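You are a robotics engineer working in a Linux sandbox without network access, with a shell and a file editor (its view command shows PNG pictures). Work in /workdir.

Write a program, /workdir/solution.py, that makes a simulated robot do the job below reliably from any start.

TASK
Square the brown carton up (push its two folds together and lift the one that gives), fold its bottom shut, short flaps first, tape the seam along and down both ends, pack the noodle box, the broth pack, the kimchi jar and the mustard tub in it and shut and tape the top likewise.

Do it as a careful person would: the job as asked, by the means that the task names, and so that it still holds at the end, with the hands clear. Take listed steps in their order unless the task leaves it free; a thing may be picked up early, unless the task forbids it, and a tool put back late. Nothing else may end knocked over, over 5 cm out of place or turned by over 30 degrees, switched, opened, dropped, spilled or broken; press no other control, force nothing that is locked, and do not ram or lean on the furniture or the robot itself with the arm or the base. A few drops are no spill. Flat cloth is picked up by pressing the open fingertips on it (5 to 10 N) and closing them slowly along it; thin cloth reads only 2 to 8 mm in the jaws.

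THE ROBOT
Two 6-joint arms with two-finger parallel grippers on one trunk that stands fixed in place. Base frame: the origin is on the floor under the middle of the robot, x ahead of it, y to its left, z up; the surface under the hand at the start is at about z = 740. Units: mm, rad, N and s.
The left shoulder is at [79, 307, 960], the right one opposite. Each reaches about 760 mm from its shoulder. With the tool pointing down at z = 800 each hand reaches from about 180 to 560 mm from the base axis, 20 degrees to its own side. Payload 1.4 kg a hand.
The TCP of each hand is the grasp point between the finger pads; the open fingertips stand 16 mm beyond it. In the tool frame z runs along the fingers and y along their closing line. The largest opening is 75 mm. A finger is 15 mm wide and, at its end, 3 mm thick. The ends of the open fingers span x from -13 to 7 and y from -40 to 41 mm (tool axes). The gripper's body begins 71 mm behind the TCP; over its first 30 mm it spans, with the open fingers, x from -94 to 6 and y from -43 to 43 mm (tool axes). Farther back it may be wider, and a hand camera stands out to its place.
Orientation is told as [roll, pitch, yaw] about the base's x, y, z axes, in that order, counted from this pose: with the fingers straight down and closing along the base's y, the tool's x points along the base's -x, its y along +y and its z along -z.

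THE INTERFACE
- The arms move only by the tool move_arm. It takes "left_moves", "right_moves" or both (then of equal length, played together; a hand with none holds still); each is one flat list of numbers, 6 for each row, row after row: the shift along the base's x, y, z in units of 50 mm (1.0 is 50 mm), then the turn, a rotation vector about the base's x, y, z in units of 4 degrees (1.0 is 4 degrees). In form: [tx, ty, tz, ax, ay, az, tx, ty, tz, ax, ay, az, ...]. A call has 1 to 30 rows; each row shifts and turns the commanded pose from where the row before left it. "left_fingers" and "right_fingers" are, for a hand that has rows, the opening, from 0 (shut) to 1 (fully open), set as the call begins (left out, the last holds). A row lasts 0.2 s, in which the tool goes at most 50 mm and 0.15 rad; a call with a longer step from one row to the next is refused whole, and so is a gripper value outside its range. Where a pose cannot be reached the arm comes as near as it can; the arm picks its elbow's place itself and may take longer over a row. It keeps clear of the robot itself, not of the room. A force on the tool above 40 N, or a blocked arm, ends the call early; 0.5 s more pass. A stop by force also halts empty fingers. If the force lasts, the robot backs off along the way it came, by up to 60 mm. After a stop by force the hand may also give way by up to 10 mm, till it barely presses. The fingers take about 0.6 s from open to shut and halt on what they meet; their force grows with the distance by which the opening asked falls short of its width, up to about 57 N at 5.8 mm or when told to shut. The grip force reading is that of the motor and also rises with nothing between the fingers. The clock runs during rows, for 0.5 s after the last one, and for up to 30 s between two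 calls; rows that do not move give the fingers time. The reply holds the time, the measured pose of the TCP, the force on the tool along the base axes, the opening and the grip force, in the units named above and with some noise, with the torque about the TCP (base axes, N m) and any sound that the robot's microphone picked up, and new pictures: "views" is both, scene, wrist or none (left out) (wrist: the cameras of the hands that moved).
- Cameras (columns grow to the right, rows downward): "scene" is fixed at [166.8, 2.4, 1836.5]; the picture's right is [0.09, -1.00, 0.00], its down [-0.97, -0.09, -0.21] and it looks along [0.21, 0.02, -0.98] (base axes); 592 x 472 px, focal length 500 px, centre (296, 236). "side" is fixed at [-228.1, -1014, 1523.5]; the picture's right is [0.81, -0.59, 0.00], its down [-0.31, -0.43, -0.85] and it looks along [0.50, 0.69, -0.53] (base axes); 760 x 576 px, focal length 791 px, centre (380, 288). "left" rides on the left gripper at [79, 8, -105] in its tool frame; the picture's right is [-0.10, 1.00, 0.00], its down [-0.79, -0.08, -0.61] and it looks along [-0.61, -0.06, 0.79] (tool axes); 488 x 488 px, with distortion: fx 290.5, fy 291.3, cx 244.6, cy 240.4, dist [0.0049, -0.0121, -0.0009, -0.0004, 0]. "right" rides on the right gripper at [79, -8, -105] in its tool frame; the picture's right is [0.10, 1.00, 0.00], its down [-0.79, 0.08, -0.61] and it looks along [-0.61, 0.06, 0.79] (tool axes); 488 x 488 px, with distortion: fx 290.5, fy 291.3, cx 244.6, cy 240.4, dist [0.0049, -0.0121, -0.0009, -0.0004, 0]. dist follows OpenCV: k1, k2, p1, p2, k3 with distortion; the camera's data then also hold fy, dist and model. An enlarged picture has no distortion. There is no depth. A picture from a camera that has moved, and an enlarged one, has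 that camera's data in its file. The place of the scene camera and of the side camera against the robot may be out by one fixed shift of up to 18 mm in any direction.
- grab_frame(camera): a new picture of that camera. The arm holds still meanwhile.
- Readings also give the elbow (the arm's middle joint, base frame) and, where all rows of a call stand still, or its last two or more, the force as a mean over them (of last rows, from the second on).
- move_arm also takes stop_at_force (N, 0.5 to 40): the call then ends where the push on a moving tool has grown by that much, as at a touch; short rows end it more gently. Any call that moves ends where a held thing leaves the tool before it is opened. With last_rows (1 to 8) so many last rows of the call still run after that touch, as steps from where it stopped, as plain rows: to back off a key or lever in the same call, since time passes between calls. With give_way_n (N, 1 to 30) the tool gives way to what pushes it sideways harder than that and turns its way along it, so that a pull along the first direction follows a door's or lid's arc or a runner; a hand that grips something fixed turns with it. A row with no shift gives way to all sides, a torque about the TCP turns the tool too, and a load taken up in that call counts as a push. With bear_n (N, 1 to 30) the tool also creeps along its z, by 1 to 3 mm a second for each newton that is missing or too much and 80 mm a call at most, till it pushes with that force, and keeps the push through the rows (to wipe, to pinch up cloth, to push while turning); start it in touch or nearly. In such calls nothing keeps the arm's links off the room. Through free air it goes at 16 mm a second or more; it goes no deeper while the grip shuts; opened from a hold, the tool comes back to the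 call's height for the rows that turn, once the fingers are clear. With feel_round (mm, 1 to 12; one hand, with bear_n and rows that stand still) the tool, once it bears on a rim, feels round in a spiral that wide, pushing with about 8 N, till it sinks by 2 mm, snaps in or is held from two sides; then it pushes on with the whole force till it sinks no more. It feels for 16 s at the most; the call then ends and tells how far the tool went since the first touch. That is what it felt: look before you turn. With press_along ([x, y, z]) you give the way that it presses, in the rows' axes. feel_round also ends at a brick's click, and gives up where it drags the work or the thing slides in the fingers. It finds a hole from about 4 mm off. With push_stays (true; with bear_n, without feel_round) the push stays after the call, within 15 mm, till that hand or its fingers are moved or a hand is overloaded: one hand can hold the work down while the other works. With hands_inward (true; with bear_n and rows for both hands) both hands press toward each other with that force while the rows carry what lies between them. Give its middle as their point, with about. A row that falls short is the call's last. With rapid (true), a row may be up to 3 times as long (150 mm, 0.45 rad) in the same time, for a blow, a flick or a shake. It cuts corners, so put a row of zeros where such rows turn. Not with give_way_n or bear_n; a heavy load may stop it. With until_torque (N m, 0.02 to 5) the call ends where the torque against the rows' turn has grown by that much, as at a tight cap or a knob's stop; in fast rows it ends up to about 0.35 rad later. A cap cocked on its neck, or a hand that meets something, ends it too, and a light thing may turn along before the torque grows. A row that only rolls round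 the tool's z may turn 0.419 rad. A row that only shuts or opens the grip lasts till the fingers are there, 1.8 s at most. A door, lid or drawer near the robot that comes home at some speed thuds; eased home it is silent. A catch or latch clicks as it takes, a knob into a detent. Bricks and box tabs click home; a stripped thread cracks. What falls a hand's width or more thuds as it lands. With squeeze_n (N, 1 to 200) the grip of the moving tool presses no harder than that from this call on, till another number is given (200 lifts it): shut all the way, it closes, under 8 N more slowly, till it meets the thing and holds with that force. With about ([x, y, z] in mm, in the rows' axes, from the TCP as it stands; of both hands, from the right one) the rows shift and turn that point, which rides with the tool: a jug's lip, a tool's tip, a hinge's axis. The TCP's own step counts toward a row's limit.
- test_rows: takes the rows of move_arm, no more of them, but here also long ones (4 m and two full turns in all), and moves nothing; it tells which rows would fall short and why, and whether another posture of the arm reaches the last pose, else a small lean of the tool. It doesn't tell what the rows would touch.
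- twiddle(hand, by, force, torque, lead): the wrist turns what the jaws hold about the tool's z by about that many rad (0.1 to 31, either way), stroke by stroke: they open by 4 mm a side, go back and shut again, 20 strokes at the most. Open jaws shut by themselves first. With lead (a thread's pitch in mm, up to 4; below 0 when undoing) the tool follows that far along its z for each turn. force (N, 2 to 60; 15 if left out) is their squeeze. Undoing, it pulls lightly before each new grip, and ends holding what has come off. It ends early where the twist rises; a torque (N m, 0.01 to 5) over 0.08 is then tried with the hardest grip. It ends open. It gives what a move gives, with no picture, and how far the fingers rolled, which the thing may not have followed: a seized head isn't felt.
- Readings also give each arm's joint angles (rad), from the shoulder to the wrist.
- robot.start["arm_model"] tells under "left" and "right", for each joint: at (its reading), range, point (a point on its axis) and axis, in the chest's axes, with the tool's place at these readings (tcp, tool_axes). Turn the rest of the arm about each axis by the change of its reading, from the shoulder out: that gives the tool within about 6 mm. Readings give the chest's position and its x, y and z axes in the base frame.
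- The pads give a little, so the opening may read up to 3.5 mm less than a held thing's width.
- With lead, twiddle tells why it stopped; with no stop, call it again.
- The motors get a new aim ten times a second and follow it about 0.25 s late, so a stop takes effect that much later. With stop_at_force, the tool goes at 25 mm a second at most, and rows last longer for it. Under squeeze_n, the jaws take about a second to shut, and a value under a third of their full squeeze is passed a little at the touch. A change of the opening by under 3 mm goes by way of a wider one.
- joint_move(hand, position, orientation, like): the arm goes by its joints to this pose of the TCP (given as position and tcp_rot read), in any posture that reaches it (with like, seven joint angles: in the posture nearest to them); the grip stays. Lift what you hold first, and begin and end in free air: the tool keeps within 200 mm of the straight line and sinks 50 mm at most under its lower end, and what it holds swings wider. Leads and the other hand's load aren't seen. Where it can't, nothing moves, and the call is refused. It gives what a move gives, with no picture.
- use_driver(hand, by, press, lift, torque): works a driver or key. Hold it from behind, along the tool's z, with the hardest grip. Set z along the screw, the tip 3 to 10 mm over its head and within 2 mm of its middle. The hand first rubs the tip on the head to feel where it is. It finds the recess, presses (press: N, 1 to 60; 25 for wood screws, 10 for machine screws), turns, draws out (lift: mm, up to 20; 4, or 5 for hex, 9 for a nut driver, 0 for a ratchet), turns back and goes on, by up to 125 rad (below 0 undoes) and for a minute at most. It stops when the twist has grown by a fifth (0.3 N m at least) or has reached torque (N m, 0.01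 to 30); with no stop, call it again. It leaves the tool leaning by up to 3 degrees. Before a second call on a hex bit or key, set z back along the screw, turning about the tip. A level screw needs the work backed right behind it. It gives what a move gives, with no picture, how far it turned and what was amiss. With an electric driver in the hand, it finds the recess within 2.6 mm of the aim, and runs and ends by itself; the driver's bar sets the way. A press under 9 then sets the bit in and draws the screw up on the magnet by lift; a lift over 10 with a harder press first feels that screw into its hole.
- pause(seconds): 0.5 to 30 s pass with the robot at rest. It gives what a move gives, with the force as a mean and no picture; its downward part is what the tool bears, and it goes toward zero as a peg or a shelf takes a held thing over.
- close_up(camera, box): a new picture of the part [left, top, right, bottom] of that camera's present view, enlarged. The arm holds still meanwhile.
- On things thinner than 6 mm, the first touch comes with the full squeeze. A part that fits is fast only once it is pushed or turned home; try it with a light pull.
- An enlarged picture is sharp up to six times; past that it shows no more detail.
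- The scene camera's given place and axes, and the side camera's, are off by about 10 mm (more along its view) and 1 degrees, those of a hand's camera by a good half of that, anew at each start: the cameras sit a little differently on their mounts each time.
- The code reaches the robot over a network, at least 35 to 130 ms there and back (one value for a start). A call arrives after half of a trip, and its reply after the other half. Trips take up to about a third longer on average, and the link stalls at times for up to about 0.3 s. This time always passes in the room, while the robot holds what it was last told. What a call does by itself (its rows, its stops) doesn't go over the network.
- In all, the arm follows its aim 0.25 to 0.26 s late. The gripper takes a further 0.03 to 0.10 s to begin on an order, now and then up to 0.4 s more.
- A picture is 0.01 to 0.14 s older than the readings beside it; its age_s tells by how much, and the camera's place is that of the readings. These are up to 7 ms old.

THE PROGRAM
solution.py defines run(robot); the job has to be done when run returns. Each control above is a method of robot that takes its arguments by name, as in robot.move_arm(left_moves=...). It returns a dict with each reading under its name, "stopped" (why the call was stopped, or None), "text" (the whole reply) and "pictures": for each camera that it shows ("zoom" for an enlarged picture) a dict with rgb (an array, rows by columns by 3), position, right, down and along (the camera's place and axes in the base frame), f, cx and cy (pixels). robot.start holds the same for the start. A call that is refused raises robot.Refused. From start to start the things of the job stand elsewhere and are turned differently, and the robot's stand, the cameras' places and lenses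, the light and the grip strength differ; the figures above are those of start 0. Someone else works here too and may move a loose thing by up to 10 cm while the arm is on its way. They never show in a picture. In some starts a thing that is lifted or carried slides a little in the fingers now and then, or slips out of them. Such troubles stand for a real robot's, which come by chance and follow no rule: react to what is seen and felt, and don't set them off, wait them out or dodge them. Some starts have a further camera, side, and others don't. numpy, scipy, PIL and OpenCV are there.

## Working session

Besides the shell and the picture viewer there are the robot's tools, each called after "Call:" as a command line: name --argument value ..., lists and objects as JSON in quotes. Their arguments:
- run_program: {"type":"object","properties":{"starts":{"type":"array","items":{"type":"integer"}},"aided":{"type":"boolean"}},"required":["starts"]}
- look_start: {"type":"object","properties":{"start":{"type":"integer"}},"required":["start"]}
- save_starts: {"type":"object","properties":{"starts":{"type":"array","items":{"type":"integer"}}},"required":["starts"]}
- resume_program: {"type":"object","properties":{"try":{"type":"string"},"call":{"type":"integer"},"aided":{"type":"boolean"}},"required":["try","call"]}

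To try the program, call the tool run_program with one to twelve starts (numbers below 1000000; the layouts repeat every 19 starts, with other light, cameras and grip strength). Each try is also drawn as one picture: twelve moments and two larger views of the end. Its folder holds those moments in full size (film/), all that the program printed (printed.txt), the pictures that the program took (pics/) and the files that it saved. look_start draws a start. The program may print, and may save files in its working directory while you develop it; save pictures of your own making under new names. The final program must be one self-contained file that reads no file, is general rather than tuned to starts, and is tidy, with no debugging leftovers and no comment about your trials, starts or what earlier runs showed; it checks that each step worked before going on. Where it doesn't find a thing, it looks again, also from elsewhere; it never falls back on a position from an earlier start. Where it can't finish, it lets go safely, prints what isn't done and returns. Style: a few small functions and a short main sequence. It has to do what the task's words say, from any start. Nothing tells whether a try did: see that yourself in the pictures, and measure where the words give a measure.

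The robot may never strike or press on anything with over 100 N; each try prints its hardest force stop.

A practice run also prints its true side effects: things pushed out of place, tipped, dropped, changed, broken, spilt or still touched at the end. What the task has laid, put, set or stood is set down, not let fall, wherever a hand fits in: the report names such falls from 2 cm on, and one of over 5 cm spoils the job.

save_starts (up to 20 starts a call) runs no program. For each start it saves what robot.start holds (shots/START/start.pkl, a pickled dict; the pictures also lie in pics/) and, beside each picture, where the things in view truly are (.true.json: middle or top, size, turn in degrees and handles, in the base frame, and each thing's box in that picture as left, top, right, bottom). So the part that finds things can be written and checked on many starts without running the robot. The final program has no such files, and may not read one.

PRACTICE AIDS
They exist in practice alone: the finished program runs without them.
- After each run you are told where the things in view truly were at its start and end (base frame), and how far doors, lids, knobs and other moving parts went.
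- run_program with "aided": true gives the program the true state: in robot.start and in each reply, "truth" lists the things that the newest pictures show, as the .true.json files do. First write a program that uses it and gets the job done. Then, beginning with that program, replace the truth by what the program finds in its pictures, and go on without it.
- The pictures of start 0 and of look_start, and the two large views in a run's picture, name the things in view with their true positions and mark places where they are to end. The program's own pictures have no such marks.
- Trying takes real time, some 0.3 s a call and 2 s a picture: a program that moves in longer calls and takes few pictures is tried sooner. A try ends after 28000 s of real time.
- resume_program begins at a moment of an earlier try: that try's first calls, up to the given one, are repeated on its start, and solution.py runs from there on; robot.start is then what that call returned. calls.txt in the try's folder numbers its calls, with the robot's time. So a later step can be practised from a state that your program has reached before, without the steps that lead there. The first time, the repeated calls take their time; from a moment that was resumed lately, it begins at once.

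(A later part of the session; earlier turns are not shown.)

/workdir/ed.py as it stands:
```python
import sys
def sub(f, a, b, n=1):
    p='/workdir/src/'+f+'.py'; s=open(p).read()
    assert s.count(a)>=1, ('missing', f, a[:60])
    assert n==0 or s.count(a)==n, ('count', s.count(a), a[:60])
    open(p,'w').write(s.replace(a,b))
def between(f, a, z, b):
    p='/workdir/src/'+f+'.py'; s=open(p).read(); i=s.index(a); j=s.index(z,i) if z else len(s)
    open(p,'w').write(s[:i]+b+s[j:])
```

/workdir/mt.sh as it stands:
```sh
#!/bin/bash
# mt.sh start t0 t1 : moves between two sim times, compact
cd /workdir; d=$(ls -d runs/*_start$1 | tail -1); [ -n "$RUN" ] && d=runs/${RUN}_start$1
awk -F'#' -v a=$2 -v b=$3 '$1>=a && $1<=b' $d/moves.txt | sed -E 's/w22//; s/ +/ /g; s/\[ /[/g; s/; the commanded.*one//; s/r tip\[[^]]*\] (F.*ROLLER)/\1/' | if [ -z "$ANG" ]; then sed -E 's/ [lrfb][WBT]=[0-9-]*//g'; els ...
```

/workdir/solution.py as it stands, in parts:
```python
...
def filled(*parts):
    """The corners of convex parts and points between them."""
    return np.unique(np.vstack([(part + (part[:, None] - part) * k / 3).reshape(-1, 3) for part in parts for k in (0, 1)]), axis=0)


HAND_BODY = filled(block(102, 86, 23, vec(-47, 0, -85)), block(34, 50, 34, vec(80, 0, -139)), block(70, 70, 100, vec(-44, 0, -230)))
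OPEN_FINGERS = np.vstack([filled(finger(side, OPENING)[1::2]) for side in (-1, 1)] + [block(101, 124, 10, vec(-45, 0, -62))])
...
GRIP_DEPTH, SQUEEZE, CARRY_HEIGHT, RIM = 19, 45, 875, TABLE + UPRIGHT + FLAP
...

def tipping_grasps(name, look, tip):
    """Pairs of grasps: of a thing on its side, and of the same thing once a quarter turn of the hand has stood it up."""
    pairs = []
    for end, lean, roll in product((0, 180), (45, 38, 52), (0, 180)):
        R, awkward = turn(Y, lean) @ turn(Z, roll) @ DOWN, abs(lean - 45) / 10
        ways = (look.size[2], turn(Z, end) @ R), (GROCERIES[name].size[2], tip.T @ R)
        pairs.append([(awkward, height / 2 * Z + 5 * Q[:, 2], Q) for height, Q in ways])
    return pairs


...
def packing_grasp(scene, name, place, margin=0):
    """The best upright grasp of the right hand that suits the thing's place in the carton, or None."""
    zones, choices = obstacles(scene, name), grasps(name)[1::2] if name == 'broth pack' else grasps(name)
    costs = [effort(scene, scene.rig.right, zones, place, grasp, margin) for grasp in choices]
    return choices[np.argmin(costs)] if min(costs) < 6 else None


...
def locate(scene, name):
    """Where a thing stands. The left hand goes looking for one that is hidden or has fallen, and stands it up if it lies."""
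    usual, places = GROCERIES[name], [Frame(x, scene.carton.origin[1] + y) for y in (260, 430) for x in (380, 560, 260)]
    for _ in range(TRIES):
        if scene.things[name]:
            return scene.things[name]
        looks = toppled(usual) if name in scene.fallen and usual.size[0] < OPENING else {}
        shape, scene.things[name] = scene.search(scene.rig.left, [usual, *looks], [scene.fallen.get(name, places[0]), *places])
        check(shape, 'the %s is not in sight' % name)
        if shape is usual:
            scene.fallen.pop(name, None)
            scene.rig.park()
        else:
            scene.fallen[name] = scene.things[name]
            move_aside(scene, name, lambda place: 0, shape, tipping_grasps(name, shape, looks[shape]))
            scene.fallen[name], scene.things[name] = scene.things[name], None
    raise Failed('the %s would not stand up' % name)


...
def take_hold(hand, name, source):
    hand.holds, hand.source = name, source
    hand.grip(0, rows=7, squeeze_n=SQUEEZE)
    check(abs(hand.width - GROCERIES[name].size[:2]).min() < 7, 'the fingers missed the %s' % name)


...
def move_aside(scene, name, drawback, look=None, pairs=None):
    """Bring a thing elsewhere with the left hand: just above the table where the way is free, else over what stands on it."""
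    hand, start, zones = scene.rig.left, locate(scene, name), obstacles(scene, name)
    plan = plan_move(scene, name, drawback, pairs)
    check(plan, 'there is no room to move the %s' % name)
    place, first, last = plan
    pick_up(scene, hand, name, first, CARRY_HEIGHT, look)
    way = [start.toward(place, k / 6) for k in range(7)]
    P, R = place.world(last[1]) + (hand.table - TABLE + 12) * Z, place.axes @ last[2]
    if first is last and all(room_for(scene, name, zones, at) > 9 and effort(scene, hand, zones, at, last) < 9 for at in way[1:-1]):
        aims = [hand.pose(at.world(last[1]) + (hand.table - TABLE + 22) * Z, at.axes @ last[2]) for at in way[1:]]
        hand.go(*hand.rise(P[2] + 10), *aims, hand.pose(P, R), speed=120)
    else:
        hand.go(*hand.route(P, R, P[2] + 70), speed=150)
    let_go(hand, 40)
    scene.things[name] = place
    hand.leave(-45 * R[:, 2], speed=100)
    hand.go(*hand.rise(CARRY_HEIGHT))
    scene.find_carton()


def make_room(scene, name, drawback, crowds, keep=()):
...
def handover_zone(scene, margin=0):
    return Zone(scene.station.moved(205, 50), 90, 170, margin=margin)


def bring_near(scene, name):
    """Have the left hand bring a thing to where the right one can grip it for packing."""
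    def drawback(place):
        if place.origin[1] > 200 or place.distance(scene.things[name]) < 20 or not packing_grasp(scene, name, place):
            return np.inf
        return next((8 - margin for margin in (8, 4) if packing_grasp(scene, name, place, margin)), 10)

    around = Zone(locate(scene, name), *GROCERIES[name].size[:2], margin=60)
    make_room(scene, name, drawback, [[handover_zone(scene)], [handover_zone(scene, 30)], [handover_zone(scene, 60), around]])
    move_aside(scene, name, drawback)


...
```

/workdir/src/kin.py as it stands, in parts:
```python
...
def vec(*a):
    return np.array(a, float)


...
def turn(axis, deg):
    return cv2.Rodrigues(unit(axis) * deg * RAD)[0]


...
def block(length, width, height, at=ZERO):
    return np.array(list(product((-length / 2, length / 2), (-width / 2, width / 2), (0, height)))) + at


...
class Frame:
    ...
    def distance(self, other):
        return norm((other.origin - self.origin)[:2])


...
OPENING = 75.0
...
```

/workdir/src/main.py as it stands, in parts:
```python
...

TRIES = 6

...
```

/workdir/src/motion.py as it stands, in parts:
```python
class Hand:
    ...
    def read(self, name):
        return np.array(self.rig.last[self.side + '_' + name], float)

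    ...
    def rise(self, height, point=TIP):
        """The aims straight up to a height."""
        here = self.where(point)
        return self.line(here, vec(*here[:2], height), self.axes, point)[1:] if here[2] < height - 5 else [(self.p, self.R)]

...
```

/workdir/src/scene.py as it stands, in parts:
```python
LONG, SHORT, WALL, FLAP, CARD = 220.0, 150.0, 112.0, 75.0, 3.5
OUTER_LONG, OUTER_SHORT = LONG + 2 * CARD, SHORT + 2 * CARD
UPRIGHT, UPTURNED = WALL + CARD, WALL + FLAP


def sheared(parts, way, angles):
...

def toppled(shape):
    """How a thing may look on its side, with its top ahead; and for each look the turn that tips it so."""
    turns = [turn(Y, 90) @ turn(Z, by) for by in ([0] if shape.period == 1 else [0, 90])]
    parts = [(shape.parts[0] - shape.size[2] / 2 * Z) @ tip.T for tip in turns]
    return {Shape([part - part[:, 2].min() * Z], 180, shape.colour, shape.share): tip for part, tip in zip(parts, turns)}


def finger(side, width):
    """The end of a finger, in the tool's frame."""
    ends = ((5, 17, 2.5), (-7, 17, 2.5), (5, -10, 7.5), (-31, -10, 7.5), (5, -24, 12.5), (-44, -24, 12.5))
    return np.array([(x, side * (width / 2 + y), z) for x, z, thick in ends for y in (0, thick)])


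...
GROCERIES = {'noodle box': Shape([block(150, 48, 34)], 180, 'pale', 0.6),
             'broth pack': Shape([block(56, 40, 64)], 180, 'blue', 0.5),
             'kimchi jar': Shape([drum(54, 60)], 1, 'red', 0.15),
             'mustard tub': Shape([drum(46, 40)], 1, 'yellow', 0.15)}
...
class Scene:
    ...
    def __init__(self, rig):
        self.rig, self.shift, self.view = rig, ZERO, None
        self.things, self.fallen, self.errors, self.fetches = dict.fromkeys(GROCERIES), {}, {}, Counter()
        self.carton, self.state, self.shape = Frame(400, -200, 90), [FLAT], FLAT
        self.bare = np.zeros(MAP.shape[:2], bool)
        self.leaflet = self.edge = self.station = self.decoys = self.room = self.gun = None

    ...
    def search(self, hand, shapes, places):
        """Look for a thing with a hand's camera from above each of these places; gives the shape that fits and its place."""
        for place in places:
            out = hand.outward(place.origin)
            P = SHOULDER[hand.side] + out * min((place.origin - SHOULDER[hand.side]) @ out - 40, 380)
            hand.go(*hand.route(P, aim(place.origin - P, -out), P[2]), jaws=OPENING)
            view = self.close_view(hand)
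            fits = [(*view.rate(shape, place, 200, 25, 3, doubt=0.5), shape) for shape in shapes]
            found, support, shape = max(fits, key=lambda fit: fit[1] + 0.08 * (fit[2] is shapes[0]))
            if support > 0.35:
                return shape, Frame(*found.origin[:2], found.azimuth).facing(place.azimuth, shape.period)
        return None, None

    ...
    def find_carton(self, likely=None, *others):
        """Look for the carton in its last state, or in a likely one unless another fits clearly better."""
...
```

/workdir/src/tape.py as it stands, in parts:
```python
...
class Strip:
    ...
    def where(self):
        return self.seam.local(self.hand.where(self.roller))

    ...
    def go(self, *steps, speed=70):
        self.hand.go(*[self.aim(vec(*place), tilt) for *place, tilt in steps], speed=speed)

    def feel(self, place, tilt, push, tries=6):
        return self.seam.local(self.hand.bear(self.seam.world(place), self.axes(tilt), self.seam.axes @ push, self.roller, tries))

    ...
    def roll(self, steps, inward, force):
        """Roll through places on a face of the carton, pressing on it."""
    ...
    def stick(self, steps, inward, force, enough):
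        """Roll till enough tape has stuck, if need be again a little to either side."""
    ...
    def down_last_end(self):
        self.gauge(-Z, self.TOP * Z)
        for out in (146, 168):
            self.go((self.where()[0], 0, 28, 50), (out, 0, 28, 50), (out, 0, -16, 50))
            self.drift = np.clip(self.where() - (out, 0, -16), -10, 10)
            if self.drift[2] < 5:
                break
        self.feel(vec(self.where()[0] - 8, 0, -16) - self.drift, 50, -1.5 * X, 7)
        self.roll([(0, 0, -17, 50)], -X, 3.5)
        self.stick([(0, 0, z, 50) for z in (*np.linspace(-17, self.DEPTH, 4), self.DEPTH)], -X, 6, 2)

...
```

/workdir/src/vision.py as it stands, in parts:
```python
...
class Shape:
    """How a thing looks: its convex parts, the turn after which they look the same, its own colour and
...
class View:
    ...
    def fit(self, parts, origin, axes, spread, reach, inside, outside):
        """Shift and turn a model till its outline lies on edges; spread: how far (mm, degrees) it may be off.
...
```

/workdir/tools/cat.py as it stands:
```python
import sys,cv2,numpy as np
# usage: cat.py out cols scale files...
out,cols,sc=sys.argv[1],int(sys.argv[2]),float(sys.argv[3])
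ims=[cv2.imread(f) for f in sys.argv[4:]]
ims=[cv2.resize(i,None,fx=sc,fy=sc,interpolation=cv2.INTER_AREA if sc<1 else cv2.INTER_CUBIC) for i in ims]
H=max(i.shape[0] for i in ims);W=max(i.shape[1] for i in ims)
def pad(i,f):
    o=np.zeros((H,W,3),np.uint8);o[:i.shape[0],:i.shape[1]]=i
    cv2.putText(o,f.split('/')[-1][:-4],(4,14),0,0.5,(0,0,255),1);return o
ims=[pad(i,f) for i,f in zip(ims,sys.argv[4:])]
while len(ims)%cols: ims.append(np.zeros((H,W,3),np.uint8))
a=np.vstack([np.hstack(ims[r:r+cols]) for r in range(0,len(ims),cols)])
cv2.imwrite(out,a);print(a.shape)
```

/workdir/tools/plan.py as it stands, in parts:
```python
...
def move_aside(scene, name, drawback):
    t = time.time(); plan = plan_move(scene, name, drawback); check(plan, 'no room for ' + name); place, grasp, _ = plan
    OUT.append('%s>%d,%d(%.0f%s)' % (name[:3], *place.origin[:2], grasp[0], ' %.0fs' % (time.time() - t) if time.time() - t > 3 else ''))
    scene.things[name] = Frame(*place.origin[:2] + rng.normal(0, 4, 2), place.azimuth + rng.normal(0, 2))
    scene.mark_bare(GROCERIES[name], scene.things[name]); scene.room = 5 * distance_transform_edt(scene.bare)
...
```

```bash
cd /workdir && ls runs/081_start88/ | tr '\n' ' ' | cut -c1-1500; ls runs/081_start88/pics | wc -l; cat pv.sh
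```

```text
calls.txt film film.png log.txt moves.txt pics printed.txt s01_tips.jpg s02_red.jpg s03_kim.jpg s04_kim.jpg s05_box.jpg s06_mus.jpg s07_mus.jpg s08_box.jpg s09_noo.jpg s100_red.jpg s101_box.jpg s102_red.jpg s103_red.jpg s104_red.jpg s105_red.jpg s106_box.jpg s107_endl.jpg s108_endr.jpg s109_red.jpg s10_noo.jpg s110_red.jpg s111_red.jpg s112_red.jpg s11_box.jpg s12_box.jpg s13_box.jpg s14_box.jpg s15_box.jpg s16_box.jpg s17_box.jpg s18_red.jpg s19_red.jpg s20_red.jpg s21_red.jpg s22_red.jpg s23_red.jpg s24_box.jpg s25_box.jpg s26_box.jpg s27_box.jpg s28_noo.jpg s29_noo.jpg s30_box.jpg s31_noo.jpg s32_noo.jpg s33_box.jpg s34_bro.jpg s35_bro.jpg s36_bro.jpg s37_bro.jpg s38_box.jpg s39_bro.jpg s40_bro.jpg s41_bro.jpg s42_bro.jpg s43_bro.jpg s44_box.jpg s45_bro.jpg s46_bro.jpg s47_bro.jpg s48_box.jpg s49_bro.jpg s50_bro.jpg s51_bro.jpg s52_bro.jpg s53_bro.jpg s54_box.jpg s55_bro.jpg s56_bro.jpg s57_bro.jpg s58_box.jpg s59_bro.jpg s60_bro.jpg s61_bro.jpg s62_box.jpg s63_bro.jpg s64_bro.jpg s65_bro.jpg s66_box.jpg s67_bro.jpg s68_bro.jpg s69_bro.jpg s70_bro.jpg s71_bro.jpg s72_box.jpg s73_bro.jpg s74_bro.jpg s75_box.jpg s76_kim.jpg s77_kim.jpg s78_box.jpg s79_kim.jpg s80_kim.jpg s81_box.jpg s82_kim.jpg s83_kim.jpg s84_kim.jpg s85_kim.jpg s86_box.jpg s87_kim.jpg s88_kim.jpg s89_box.jpg s90_mus.jpg s91_mus.jpg s92_box.jpg s93_box.jpg s94_box.jpg s95_box.jpg s96_box.jpg s97_red.jpg s98_red.jpg s99_red.jpg solution.py 
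210
#!/bin/bash
# pv.sh cols scale start:glob ... : montage of saved pictures of the newest runs
cd /workdir; c=$1; s=$2; shift 2; f=""; for a in "$@"; do d=$(ls -d runs/*_start${a%%:*} | tail -1); f="$f $(ls $d/${a#*:})"; done; python3 tools/cat.py view/a.png $c $s $f
```

```bash
cd /workdir && ./pv.sh 4 1 88:s39_bro.jpg 88:s45_bro.jpg 88:s49_bro.jpg 88:s55_bro.jpg 88:s59_bro.jpg 88:s63_bro.jpg 88:s70_bro.jpg 88:s73_bro.jpg; ls runs/081_start88/pics | sed -n 60,150p | tr '\n' ' '
```

```text
(1464, 2928, 3)
263_scene.png 272_scene.json 272_scene.png 280_scene.json 280_scene.png 291_scene.json 291_scene.png 294_left.json 294_left.png 296_left.json 296_left.png 308_scene.json 308_scene.png 310_right.json 310_right.png 312_right.json 312_right.png 325_scene.json 325_scene.png 328_left.json 328_left.png 330_left.json 330_left.png 332_left.json 332_left.png 334_left.json 334_left.png 346_scene.json 346_scene.png 348_left.json 348_left.png 351_left.json 351_left.png 353_left.json 353_left.png 365_scene.json 365_scene.png 368_right.json 368_right.png 370_right.json 370_right.png 372_right.json 372_right.png 383_scene.json 383_scene.png 385_left.json 385_left.png 387_left.json 387_left.png 389_left.json 389_left.png 400_scene.json 400_scene.png 402_left.json 402_left.png 417_scene.json 417_scene.png 419_left.json 419_left.png 435_scene.json 435_scene.png 437_left.json 437_left.png 452_scene.json 452_scene.png 454_left.json 454_left.png 457_left.json 457_left.png 459_left.json 459_left.png 470_scene.json 470_scene.png 473_right.json 473_right.png 475_right.json 475_right.png 488_scene.json 488_scene.png 491_left.json 491_left.png 493_left.json 493_left.png 504_scene.json 504_scene.png 507_right.json 507_right.png 509_right.json 509_right.png 521_scene.json 521_scene.png 
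```

View /workdir/view/a.png

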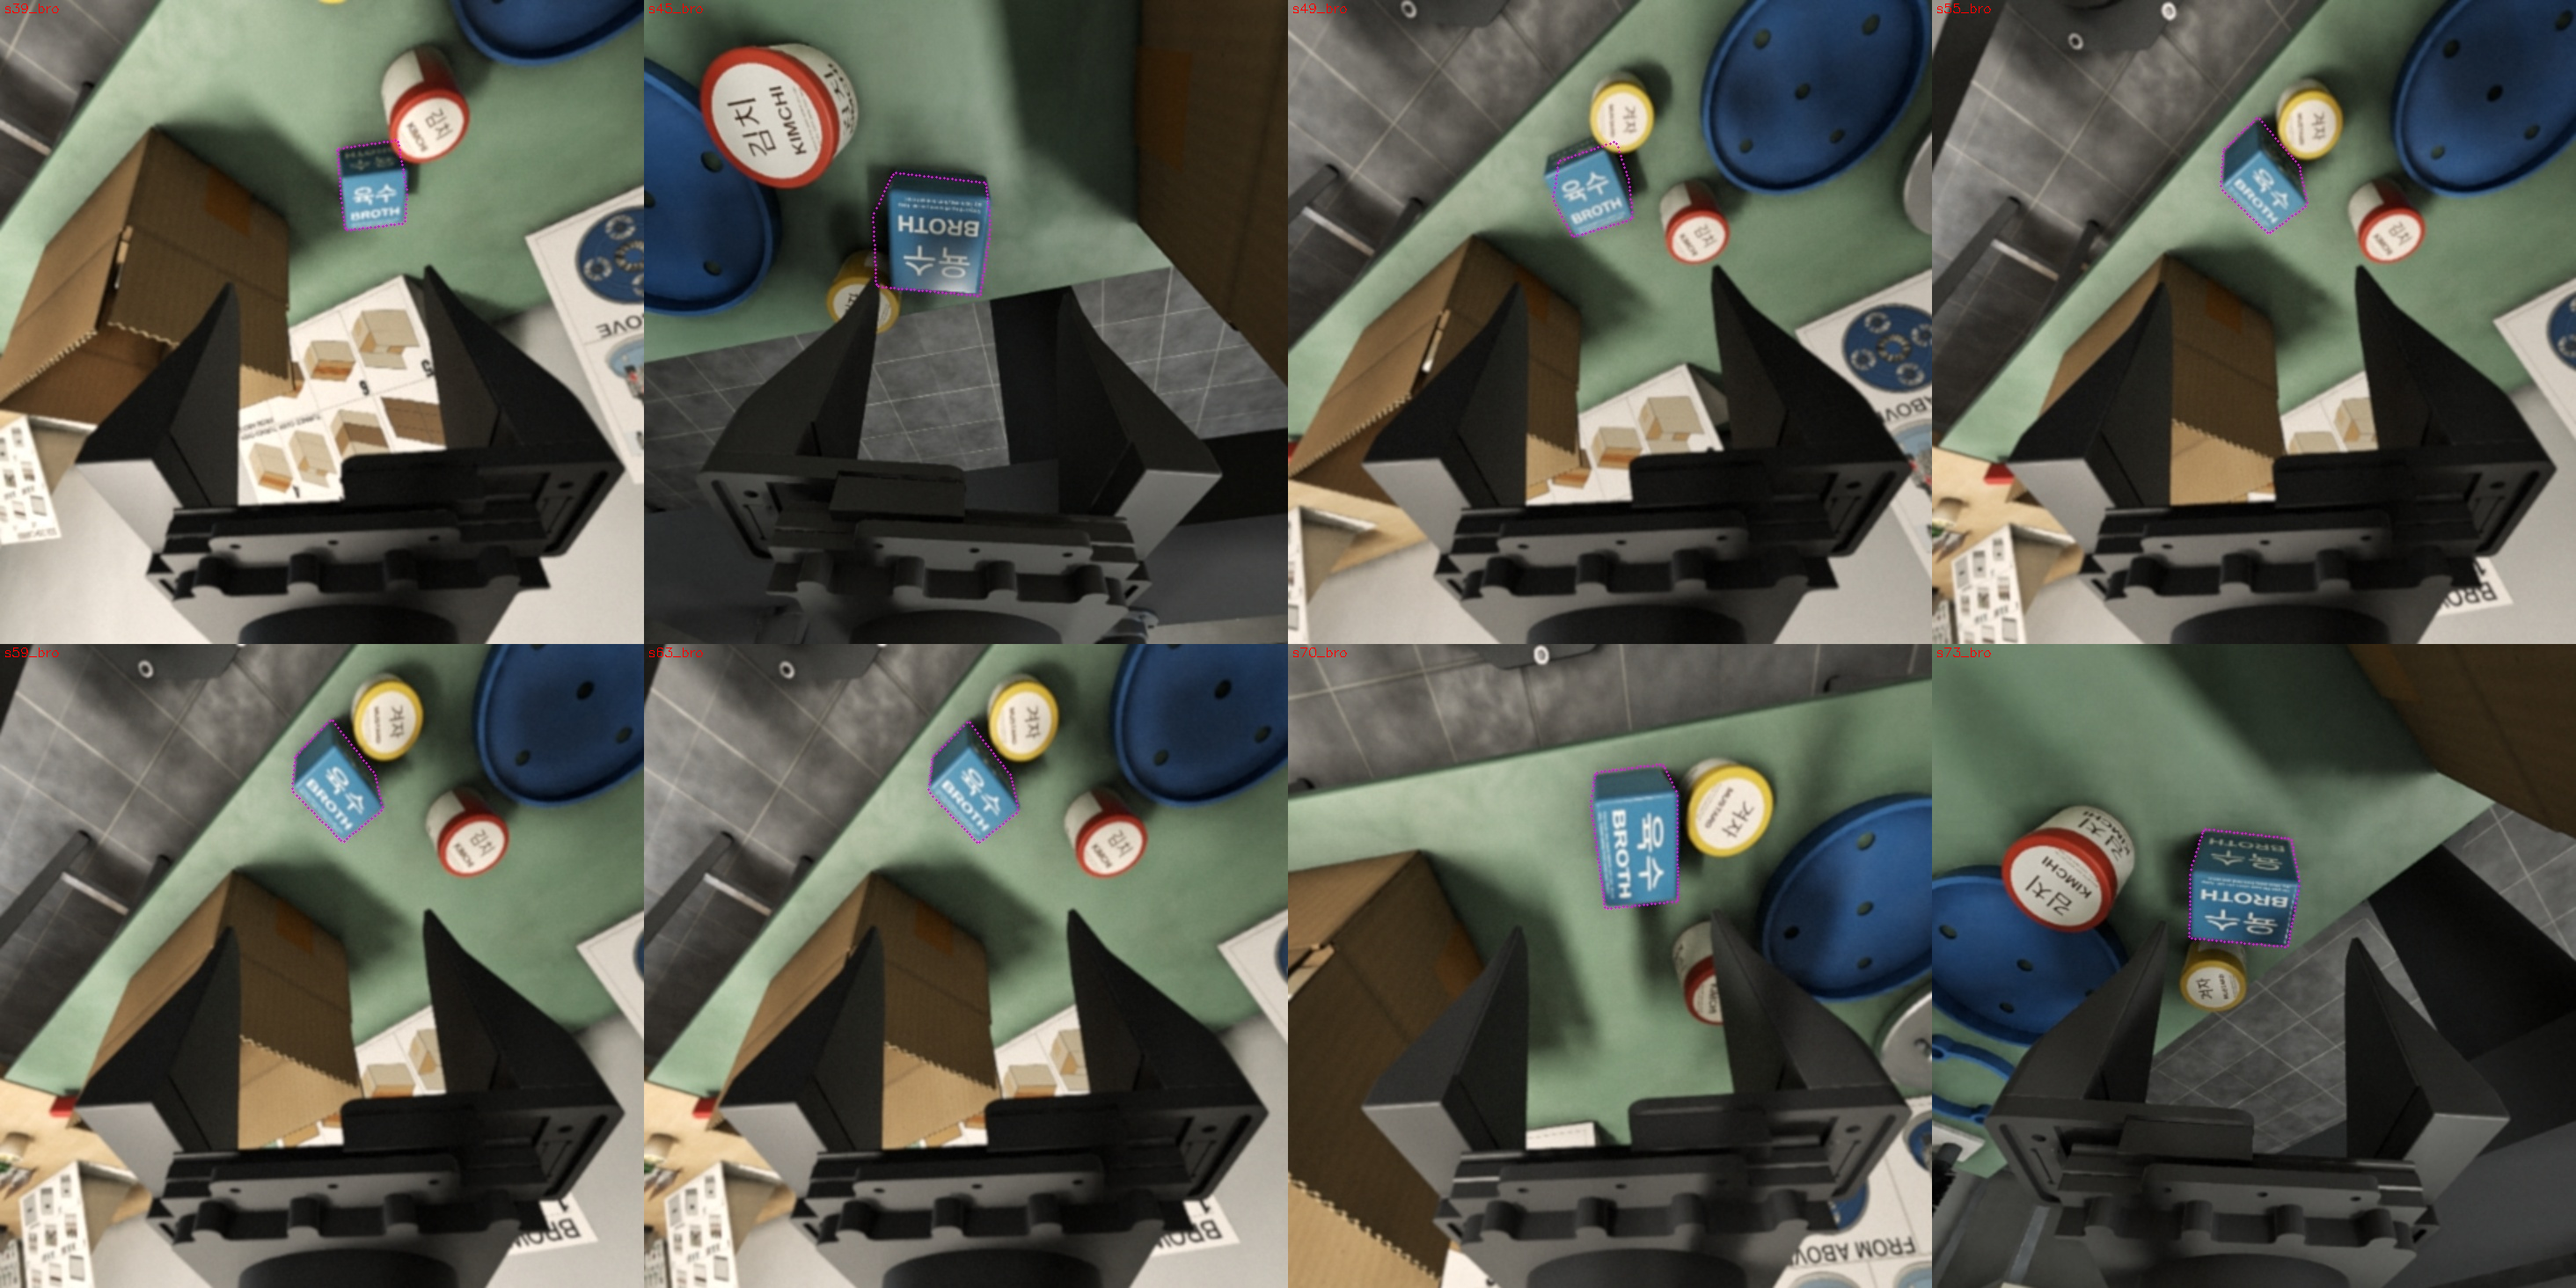

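```bash
cd /workdir && RUN=081 W=230 ./mt.sh 88 801 812 | uniq | head -12; grep -h -B1 "LYING" runs/07[3-9]_start*/log.txt runs/08*_start*/log.txt | grep "kimchi\|mustard" | awk '{print $1,$3,$6,$7,$8,$9,$10,$(NF)}' | cut -c1-100 | head -50; grep -h "out of reach" runs/079_*/moves.txt runs/081_*/moves.txt | sed -E 's/.*(left|right) hand out of reach/\1/; s/row [0-9]+//g; s/short by.*//' | sort | uniq -c
```

```text
801#363 search l tip[311 98 957] F[-1 1 -0] w75 BOX[495 -148 797 90]
811#372 _traced_play l tip[312 55 859] F[0 1 0] w75 left hand out of reach, approached as far as the arm can: row 1 (row 1: the arm would meet the robot's body; short by 46.0 mm and 0.0 rad) 
811#372 pick_up l tip[312 55 859] F[0 1 0] w75 left hand out of reach, approached as far as the arm can: row 1 (row 1: the arm would meet the robot's body; short by 46.0 mm and 0.0 rad) 
109#61 mustard true ([397.0, 270.0, 760.0], -23.0, 0)
109#61 mustard LYING[40 46 46] true ([397.0, 0)
150#84 kimchi 1.33 true ([446.0, 173.0, 770.0], 0)
150#84 kimchi 0.77 LYING[60 54 54] true 0)
108#60 kimchi 1.07 true ([430.0, 99.0, 770.0], 0)
108#60 kimchi 0.64 LYING[60 54 54] true 0)
148#83 mustard true ([418.0, 198.0, 760.0], 42.0, 0)
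148#83 mustard LYING[40 46 46] true ([418.0, 0)
63#36 mustard true ([485.0, 226.0, 768.0], -1.0, 45)
63#36 mustard LYING[40 46 46] true ([485.0, 45)
128#73 kimchi 0.40 true ([424.0, 92.0, 767.0], 89)
128#73 kimchi 1.33 LYING[60 54 54] true 89)
128#73 kimchi 0 23],R),(0.00,[ 4 0 26],R)),((0.00,[-4 26],R))
139#75 kimchi 0.86 LYING[60 54 54] true 89)
140#77 kimchi 0.83 LYING[60 54 54] true 89)
135#73 kimchi 1.18 true ([481.0, 326.0, 770.0], 0)
135#73 kimchi 0.55 LYING[60 54 54] true 0)
175#96 mustard true ([450.0, 87.0, 760.0], -18.0, 0)
175#96 mustard LYING[40 46 46] true ([450.0, 0)
70#36 kimchi 1.05 true ([544.0, 266.0, 770.0], 0)
70#36 kimchi 0.99 LYING[60 54 54] true 0)
114#59 mustard true ([539.0, 145.0, 763.0], 70.0, 88)
114#59 mustard LYING[40 46 46] true ([539.0, 88)
134#68 mustard true ([539.0, 145.0, 763.0], 70.0, 88)
134#68 mustard LYING[40 46 46] true ([539.0, 88)
154#77 mustard true ([539.0, 145.0, 763.0], 70.0, 88)
154#77 mustard LYING[40 46 46] true ([539.0, 88)
175#86 mustard true ([539.0, 145.0, 763.0], 70.0, 88)
175#86 mustard LYING[40 46 46] true ([539.0, 88)
187#95 mustard true ([539.0, 145.0, 763.0], 70.0, 88)
187#95 mustard LYING[40 46 46] true ([539.0, 88)
200#104 mustard true ([539.0, 145.0, 763.0], 70.0, 88)
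200#104 mustard LYING[40 46 46] true ([539.0, 88)
799#371 mustard true ([425.0, 85.0, 760.0], 19.0, 0)
799#371 mustard LYING[40 46 46] true ([425.0, 0)
92#44 kimchi 1.20 true ([404.0, 123.0, 770.0], 0)
92#44 kimchi 0.68 LYING[60 54 54] true 0)
978#472 kimchi 1.28 true ([400.0, 134.0, 770.0], 0)
978#472 kimchi 0.65 LYING[60 54 54] true 0)
1022#485 kimchi 1.10 true ([421.0, 108.0, 770.0], 0)
1022#485 kimchi 0.64 LYING[60 54 54] true 0)
     25 left, approached as far as the arm can:  (: the arm would meet the robot's body; 
      9 right, approached as far as the arm can:  (: the arm would meet the robot's body; 
```

```bash
cd /workdir && cat src/kin.py
```

```text
"""Square up, fold, tape, pack and shut a carton with two arms.

Millimetres, newtons and degrees in the robot's base frame; joint angles are in radians.
"""
import re
from collections import Counter, namedtuple
from itertools import product

import cv2
import numpy as np
from scipy.ndimage import binary_fill_holes, distance_transform_edt, uniform_filter1d
from scipy.optimize import least_squares
from scipy.spatial.transform import Rotation

TABLE = 740.0
X, Y, Z = np.eye(3)
ZERO = np.zeros(3)
DOWN, DOWNWARD = np.diag([-1.0, 1.0, -1.0]), [0, 0, -1]
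RAD = np.pi / 180


class Failed(Exception):
    """A step of the job did not work."""


def check(condition, complaint):
    if not condition:
        raise Failed(complaint)


# ---------------------------------------------------------------- geometry

def vec(*a):
    return np.array(a, float)


def norm(v):
    return np.linalg.norm(v)


def unit(v):
    return np.asarray(v, float) / norm(v)


def sin(deg):
    return np.sin(deg * RAD)


def cos(deg):
    return np.cos(deg * RAD)


def level(v, normal):
    """The part of a vector that lies square to a unit normal."""
    return v - (v @ normal) * normal


def azimuth_of(v):
    return np.arctan2(v[1], v[0]) / RAD


def turn(axis, deg):
    return cv2.Rodrigues(unit(axis) * deg * RAD)[0]


def rotvec(R):
    return Rotation.from_matrix(R).as_rotvec()


def aim(z, x):
    """Tool axes with the fingers along z and the camera's side toward x."""
    z = unit(z)
    x = unit(level(x, z))
    return np.column_stack([x, np.cross(z, x), z])


def slant(toward, by, ahead=X, then=0):
    """Straight down, leaned toward one level direction and then about it toward another."""
    return sin(by) * toward + cos(by) * (sin(then) * ahead - cos(then) * Z)


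def block(length, width, height, at=ZERO):
    return np.array(list(product((-length / 2, length / 2), (-width / 2, width / 2), (0, height)))) + at


def drum(width, height, at=ZERO):
    return np.array([(width / 2 * cos(a), width / 2 * sin(a), z) for a in range(0, 360, 15) for z in (0, height)]) + at


def grid(length, width, step):
    """Level offsets of up to a length and a width either way."""
    return np.array(list(product(np.arange(-length, length + 0.1, step), np.arange(-width, width + 0.1, step), [0])))


class Frame:
    """Where something stands: a point under its middle and the azimuth of its length."""

    def __init__(self, x, y, azimuth=0.0, z=TABLE):
        self.origin, self.azimuth = vec(x, y, z), azimuth
        self.axes = turn(Z, azimuth)
        self.along, self.across = self.axes[:, 0], self.axes[:, 1]

    def at(self, a=0, b=0, z=0):
        return self.origin + self.axes @ vec(a, b, z)

    def world(self, points):
        return self.origin + points @ self.axes.T

    def local(self, points):
        return (points - self.origin) @ self.axes

    def moved(self, a=0, b=0, z=0, by=0):
        x, y, z = self.at(a, b, z)
        return Frame(x, y, self.azimuth + by, z)

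    def facing(self, azimuth, period=180):
        """The same, counted the way round that is nearest to an azimuth."""
        return self.moved(by=period * round((azimuth - self.azimuth) / period))

    def toward(self, other, share):
        return self.moved(*share * self.local(other.origin), by=share * (other.azimuth - self.azimuth))

    def distance(self, other):
        return norm((other.origin - self.origin)[:2])


class Zone:
    """An upright block of space, with its corners rounded by a margin."""

    def __init__(self, frame, length, width, height=500, margin=0):
        self.frame, self.half, self.height, self.margin = frame, vec(length, width) / 2, height, margin

    def gap(self, points):
        local = self.frame.local(points)
        beside = np.linalg.norm(np.maximum(abs(local[:, :2]) - self.half, 0), axis=1) - self.margin
        return np.hypot(np.maximum(beside, 0), np.maximum(local[:, 2] - self.height, 0)).min()


# ---------------------------------------------------------------- the arms

SHOULDER = {'left': vec(60, 300, 960), 'right': vec(60, -300, 960)}
LINKS = [(Z, 20 * X), (Y, 264 * Z), (Y, 252.2 * Z), (Y, 73.9 * Z), (X, ZERO), (Z, vec(44, 0, 166.3))]
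LIMITS = np.array([[-2.5, 2.5], [-1.536, 2.06], [0.38, 2.814], [-1.296, 1.776], [-1.536, 1.536], [-2.06, 2.06]])
STIFFNESS = vec(400, 400, 400, 13, 10.5, 10) * 1000
TCP, TIP = ZERO, vec(-3, 0, 16)
OPENING = 75.0


def chain(side, q):
    """Axis and place of each joint, and the tool's pose, at these joint angles."""
    p, R, hinges = SHOULDER[side], np.eye(3), []
    for (axis, link), angle in zip(LINKS, q):
        hinges.append((R @ axis, p))
        R = R @ turn(axis, angle / RAD)
        p = p + R @ link
    return hinges, (p, R)


def joints(side, p, R):
    """The six joint angles for a tool pose, elbow up; the arm is stretched where the pose is too far."""
    upper, fore, wrist = (link[2] for _, link in LINKS[1:4])
    w = p - R @ LINKS[5][1] - SHOULDER[side]
    L = turn(Z, -azimuth_of(w)) @ R
    pitch = np.arctan2(L[0, 2], L[2, 2]) % (2 * np.pi)
    r = np.hypot(w[0], w[1]) - LINKS[0][1][0] - wrist * np.sin(pitch)
    h = w[2] - wrist * np.cos(pitch)
    bend = np.arccos(np.clip((r * r + h * h - upper ** 2 - fore ** 2) / (2 * upper * fore), -1, 1))
    lift = np.arctan2(r, h) - np.arctan2(fore * np.sin(bend), upper + fore * np.cos(bend))
    across = vec(np.cos(pitch), 0, -np.sin(pitch))
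    roll = np.arctan2(-across @ L[:, 1], across @ L[:, 0])
    return vec(azimuth_of(w) * RAD, lift, bend, pitch - lift - bend, -np.arcsin(L[1, 2]), roll)


def slack(side, p, R):
    """How far (rad) the tightest joint is from its end at this pose; below 0: out of reach."""
    q = joints(side, p, R)
    return min((q - LIMITS[:, 0]).min(), (LIMITS[:, 1] - q).min())


def posture(side, P, R, point=TIP, bend=np.zeros(6), margin=0.05):
    """Joint angles that bring a point of the tool to P and leave room for a bend, with axes as near to R as they can be."""
    low, high = LIMITS[:, 0] + margin - np.minimum(bend, 0), LIMITS[:, 1] - margin - np.maximum(bend, 0)
    q = joints(side, P - R @ point, R)

    def miss(q):
        p, Q = chain(side, q)[1]
        return np.r_[p + Q @ point - P, 30 * rotvec(Q @ R.T)]

    return q if np.all((low <= q) & (q <= high)) else least_squares(miss, np.clip(q, low, high), bounds=(low, high), ftol=1e-3).x


def nearest(side, p, R):
    """A pose, or where it is out of reach one near it that is not."""
    return (p, R) if slack(side, p, R) > 0.02 else chain(side, posture(side, p + R @ TIP, R, margin=0.02))[1]
```

```bash
cd /workdir && grep -h "out of reach" runs/07[3-9]_*/moves.txt runs/08*_*/moves.txt | grep -v _traced_play | cut -c1-200 | sed -E 's/hand out of reach, approached as far as the arm can//' | head -20; grep -n "robot's body" runs/081_start88/calls.txt | head -3 | cut -c1-400; sed -n 400,406p runs/081_start88/calls.txt | cut -c1-300
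```

```text
647#308 pick_up r tip[223 149 801] F[ 0  0 -0] w75  right : row 1 (row 1: the arm would meet the robot's body; short by 20.0 mm and 0.0 rad) 
670#321 pick_up r tip[223 150 804] F[0 2 1] w75  right : row 1 (row 1: the arm would meet the robot's body; short by 17.0 mm and 0.0 rad) 
694#334 pick_up r tip[224 150 800] F[1 0 1] w75  right : row 1 (row 1: the arm would meet the robot's body; short by 14.0 mm and 0.0 rad) 
716#347 pick_up r tip[222 148 803] F[ 0  2 -0] w75  right : row 1 (row 1: the arm would meet the robot's body; short by 22.0 mm and 0.0 rad) 
738#360 pick_up r tip[223 149 802] F[-0 -2 -0] w75  right : row 1 (row 1: the arm would meet the robot's body; short by 15.0 mm and 0.035 rad) 
761#373 pick_up r tip[226 150 794] F[ 1  2 -2] w75  right : row 1 (row 1: the arm would meet the robot's body; short by 11.0 mm and 0.0 rad) 
 44#28 drop_item l tip[259 240 809] F[ 1  0 -0] w45  left : row 1 (row 1: the arm would meet the robot's body; short by 3.0 mm and 0.087 rad) 
 53#38 put_back l tip[258 239 835] F[ 0  0 -1] w45  left : row 1 (row 1: the arm would meet the robot's body; short by 19.0 mm and 0.0 rad) 
 61#48 put_back l tip[258 240 835] F[ 0  0 -2] w45  left : row 1 (row 1: the arm would meet the robot's body; short by 15.0 mm and 0.017 rad) 
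 70#58 put_back l tip[258 240 836] F[ 0  1 -0] w45  left : row 1 (row 1: the arm would meet the robot's body; short by 14.0 mm and 0.017 rad) 
 78#68 put_back l tip[258 240 836] F[ 0 -1 -1] w45  left : row 1 (row 1: the arm would meet the robot's body; short by 21.0 mm and 0.017 rad) 
133#106 put_back l tip[258 240 836] F[ 0 -1 -1] w45  left : row 1 (row 1: the arm would meet the robot's body; short by 21.0 mm and 0.017 rad) 
141#116 put_back l tip[258 240 836] F[ 0 -0 -0] w45  left : row 1 (row 1: the arm would meet the robot's body; short by 18.0 mm and 0.017 rad) 
150#126 put_back l tip[258 240 836] F[-0 -0 -1] w45  left : row 1 (row 1: the arm would meet the robot's body; short by 17.0 mm and 0.017 rad) 
158#136 put_back l tip[258 240 836] F[-0  0 -1] w45  left : row 1 (row 1: the arm would meet the robot's body; short by 15.0 mm and 0.017 rad) 
401#190 go r tip[ 176   36 1085] F[ 0 -0 -3] w22 ROLLER[143   0  23]  right : row 1 (row 1: the arm would meet the robot's body; short by 9.0 mm and 
811#372 pick_up l tip[312  55 859] F[0 1 0] w75  left : row 1 (row 1: the arm would meet the robot's body; short by 46.0 mm and 0.0 rad) 
837#390 pick_up l tip[312  58 858] F[0 0 1] w75  left : row 1 (row 1: the arm would meet the robot's body; short by 24.0 mm and 0.0 rad) 
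864#407 pick_up l tip[307  61 858] F[ 0  1 -0] w75  left : row 1 (row 1: the arm would meet the robot's body; short by 46.0 mm and 0.0 rad) 
400 857.8 s move_arm
401 858.6 s move_arm
402 859.4 s move_arm
403 860.2 s move_arm
404 861.0 s move_arm
405 861.8 s move_arm
406 862.6 s move_arm
```

View /workdir/start0/pics/000_side.png

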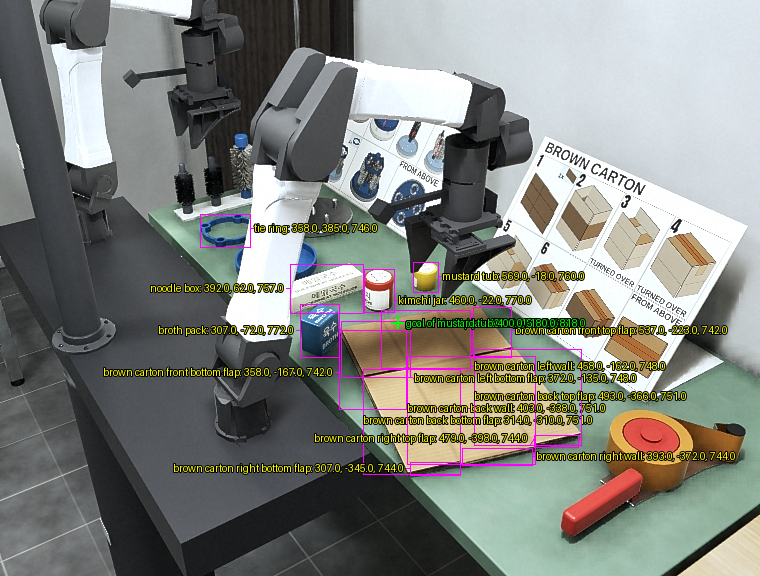

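```bash
cd /workdir && python3 - <<'E'
exec(open('/workdir/ed.py').read())
sub('tape','''            self.go((self.where()[0], 0, 28, 50), (out, 0, 28, 50), (out, 0, -16, 50))
            self.drift = np.clip(self.where() - (out, 0, -16), -10, 10)''','''            self.go((self.where()[0], 0, 28, 50), (out, 0, 28, 50), (out, 0, -13, 50))
            self.drift = np.clip(self.where() - (out, 0, -13), -10, 10)''')
sub('tape','''        self.feel(vec(self.where()[0] - 8, 0, -16) - self.drift, 50, -1.5 * X, 7)
        self.roll([(0, 0, -17, 50)], -X, 3.5)
        self.stick([(0, 0, z, 50) for z in (*np.linspace(-17, self.DEPTH, 4), self.DEPTH)], -X, 6, 2)''','''        self.feel(vec(self.where()[0] - 8, 0, -13) - self.drift, 50, -1.5 * X, 7)
        for force in (1.5, 3.5):
            self.roll([(0, 0, -13, 50)], -X, force)
        self.stick([(0, 0, z, 50) for z in (*np.linspace(-14, self.DEPTH, 4), self.DEPTH)], -X, 6, 2)''')
sub('goods','''HAND_BODY = filled(block(102, 86, 23, vec(-47, 0, -85)), block(34, 50, 34, vec(80, 0, -139)), block(70, 70, 100, vec(-44, 0, -230)))''',
'''# What the hand takes up on its last 70 mm to a grip: the gripper's body, the camera and the wrist, then the open fingers.
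HAND_BODY = filled(block(102, 86, 93, vec(-47, 0, -155)), block(34, 50, 104, vec(80, 0, -209)), block(70, 70, 100, vec(-44, 0, -230)))''')
between('scene','def toppled(shape):','def finger(side, width):','''def toppled(shape):
    """How a thing looks on its broad side."""
    part = (shape.parts[0] - shape.size[2] / 2 * Z) @ TIP_OVER.T
    return Shape([part - part[:, 2].min() * Z], 180, shape.colour, shape.share)


''')
sub('scene','''UPRIGHT, UPTURNED = WALL + CARD, WALL + FLAP
''','''UPRIGHT, UPTURNED = WALL + CARD, WALL + FLAP
TIP_OVER = turn(Y, 90) @ turn(Z, 90)
''')
sub('scene','fit[1] + 0.08 * (fit[2] is shapes[0])','fit[1] + 0.02 * (fit[2] is shapes[0])')
sub('goods','def tipping_grasps(name, look, tip):','def tipping_grasps(name, look):')
sub('goods','(GROCERIES[name].size[2], tip.T @ R)','(GROCERIES[name].size[2], TIP_OVER.T @ R)')
sub('goods',"looks = toppled(usual) if name in scene.fallen and usual.size[0] < OPENING else {}","looks = [toppled(usual)] if name in scene.fallen and usual.size[0] < OPENING else []")
sub('goods',"tipping_grasps(name, shape, looks[shape])","tipping_grasps(name, shape)")
sub('goods',"abs(hand.width - GROCERIES[name].size[:2]).min() < 7","abs(hand.width - GROCERIES[name].size).min() < 7")
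sub('goods','''    hand.go(*hand.rise(CARRY_HEIGHT))
    scene.find_carton()
''','''    hand.go(*hand.rise(CARRY_HEIGHT))
    scene.find_carton()
    return place
''')
sub('goods','''        return next((8 - margin for margin in (8, 4) if packing_grasp(scene, name, place, margin)), 10)
''','''        tried = sum(place.distance(other) < 30 for other in scene.handovers[name])
        return 12 * tried + next((8 - margin for margin in (8, 4) if packing_grasp(scene, name, place, margin)), 10)
''')
sub('goods','''[handover_zone(scene, 60), around]])
    move_aside(scene, name, drawback)''','''[handover_zone(scene, 60), around]])
    scene.handovers[name].append(move_aside(scene, name, drawback))''')
sub('scene',"self.things, self.fallen, self.errors, self.fetches = dict.fromkeys(GROCERIES), {}, {}, Counter()","self.things, self.fallen, self.errors = dict.fromkeys(GROCERIES), {}, {}\n        self.fetches, self.handovers = Counter(), defaultdict(list)")
sub('kin',"from collections import Counter, namedtuple","from collections import Counter, defaultdict, namedtuple")
sub('main',"TRIES = 6","TRIES = 8")
E
grep -n "toppled\|tipping" src/dev.py tools/*.py exp/*.py | head; grep -n "TRIES" src/*.py; head -50 tools/plan.py; ls tools; cat build.sh
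```

```text
src/carton.py:262:    for _ in range(2 * TRIES + 1):
src/goods.py:113:    for _ in range(TRIES):
src/main.py:5:TRIES = 8
src/main.py:47:    for _ in range(TRIES):
src/main.py:52:    raise Failed('it failed %d times' % TRIES)
src/main.py:58:    for _ in range(TRIES):
# offline planning test: the groceries are teleported with noise
exec(open('/workdir/tools/boxset.py').read())
import time
class Robot:
    Refused = KeyError
    def __init__(s):
        s.start = {'t': 0}
        for side, sg in (('left', 1), ('right', -1)):
            p, R = chain(side, vec(sg * 1.1, -0.25, 1.65, 1.35, 0, 0))[1]
            s.start[side + '_position'] = p; s.start[side + '_tcp_rot'] = Rotation.from_matrix(R @ DOWN.T).as_euler('xyz')
rng = np.random.default_rng(int(sys.argv[1]) if len(sys.argv) > 1 else 0)
OUT = []
def move_aside(scene, name, drawback):
    t = time.time(); plan = plan_move(scene, name, drawback); check(plan, 'no room for ' + name); place, grasp, _ = plan
    OUT.append('%s>%d,%d(%.0f%s)' % (name[:3], *place.origin[:2], grasp[0], ' %.0fs' % (time.time() - t) if time.time() - t > 3 else ''))
    scene.things[name] = Frame(*place.origin[:2] + rng.normal(0, 4, 2), place.azimuth + rng.normal(0, 2))
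    scene.mark_bare(GROCERIES[name], scene.things[name]); scene.room = 5 * distance_transform_edt(scene.bare)
def drag(scene, goal): scene.carton = goal; OUT.append('drag')
def persist(scene, step, *a): step(scene, *a)
Scene.find_carton = lambda s, *a: s.carton
runs = {}
for run in sorted(glob.glob('/workdir/runs/06[5-9]_*') + glob.glob('/workdir/runs/07*_*')):
    L = open(run + '/log.txt').read() if os.path.exists(run + '/log.txt') else ''
    if 'survey  ->' in L and 'resumed' not in L: runs[int(run.split('start')[1]) % 19] = run, L
for k, (run, L) in sorted(runs.items()):
    if len(sys.argv) > 2 and str(k) not in sys.argv[2:]: continue
    sc = Scene(Rig(Robot())); sc.view = view_of(run, 3); OUT.clear()
    f = sc.view.find(FLAT, sc.carton, 300); sc.carton = Frame(*f.origin[:2], f.azimuth)
    sc.find_limits(); sc.find_decoys(); sc.mark_bare(FLAT, sc.carton); sc.find_groceries()
    m = re.search(r"wrist red tape F\((.*?),(.*?),.*?\|(.*?)\)", L)
    sc.gun = Gun.__new__(Gun); sc.gun.home = Frame(*map(float, m.groups())); choose_station(sc)
    for n in sc.things:
        if sc.things[n] is None:
            m = re.search(r"wrist %s F\((.*?),(.*?),.*?\|(.*?)\)" % n[:8], L); sc.things[n] = Frame(*map(float, m.groups())); sc.mark_bare(GROCERIES[n], sc.things[n])
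    try:
        if len(sys.argv) > 2: print({n[:3]: show(f) for n, f in sc.things.items()}, show(sc.carton), show(sc.leaflet), show(sc.edge))
        lay_ready(sc); OUT.append('|')
        sc.carton = sc.station.moved(*rng.normal(0, 8, 2)); sc.shape = standing(190)[1]
        for name in PACKING:
            for _ in range(4):
                if not packing_grasp(sc, name, sc.things[name]): bring_near(sc, name)
            check(packing_grasp(sc, name, sc.things[name]), 'cannot grip ' + name); sc.things.pop(name); OUT.append(';')
    except Failed as e: OUT.append('FAILED ' + str(e))
    print(k, run[-11:], show(sc.station), ' '.join(OUT), flush=True)
boxcrop.py
boxset.py
camerr.py
cat.py
chk.py
coll.py
dry.py
ends.py
flaptest.py
last_end.py
lay.py
layouts.py
lineup.py
m.py
names.py
off.py
packkin.py
pinchkin.py
plan.py
plat.py
rect.py
rollkin.py
rollkin2.py
showdata.py
stiff.py
t.py
tapekin.py
tapekin2.py
tapekin3.py
tapekin4.py
tapekin5.py
tapekin6.py
top.py
tops.py
v1.py
v2.py
v3.py
vlib.py
wrist.py
wristpic.py
#!/bin/bash
# build.sh [final | extra files...] : concatenates src files into solution.py
cd /workdir; S="src/kin.py src/motion.py src/vision.py src/scene.py src/goods.py src/carton.py src/tape.py src/main.py"
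if [ "$1" = final ]; then cat $S > solution.py; else cat $S src/dev.py "$@" > solution.py; fi
mkdir -p /tmp/chk; cd /tmp/chk; python3 -c "import runpy; assert runpy.run_path('/workdir/solution.py')['run']" && python3 /workdir/tools/names.py && echo built
```

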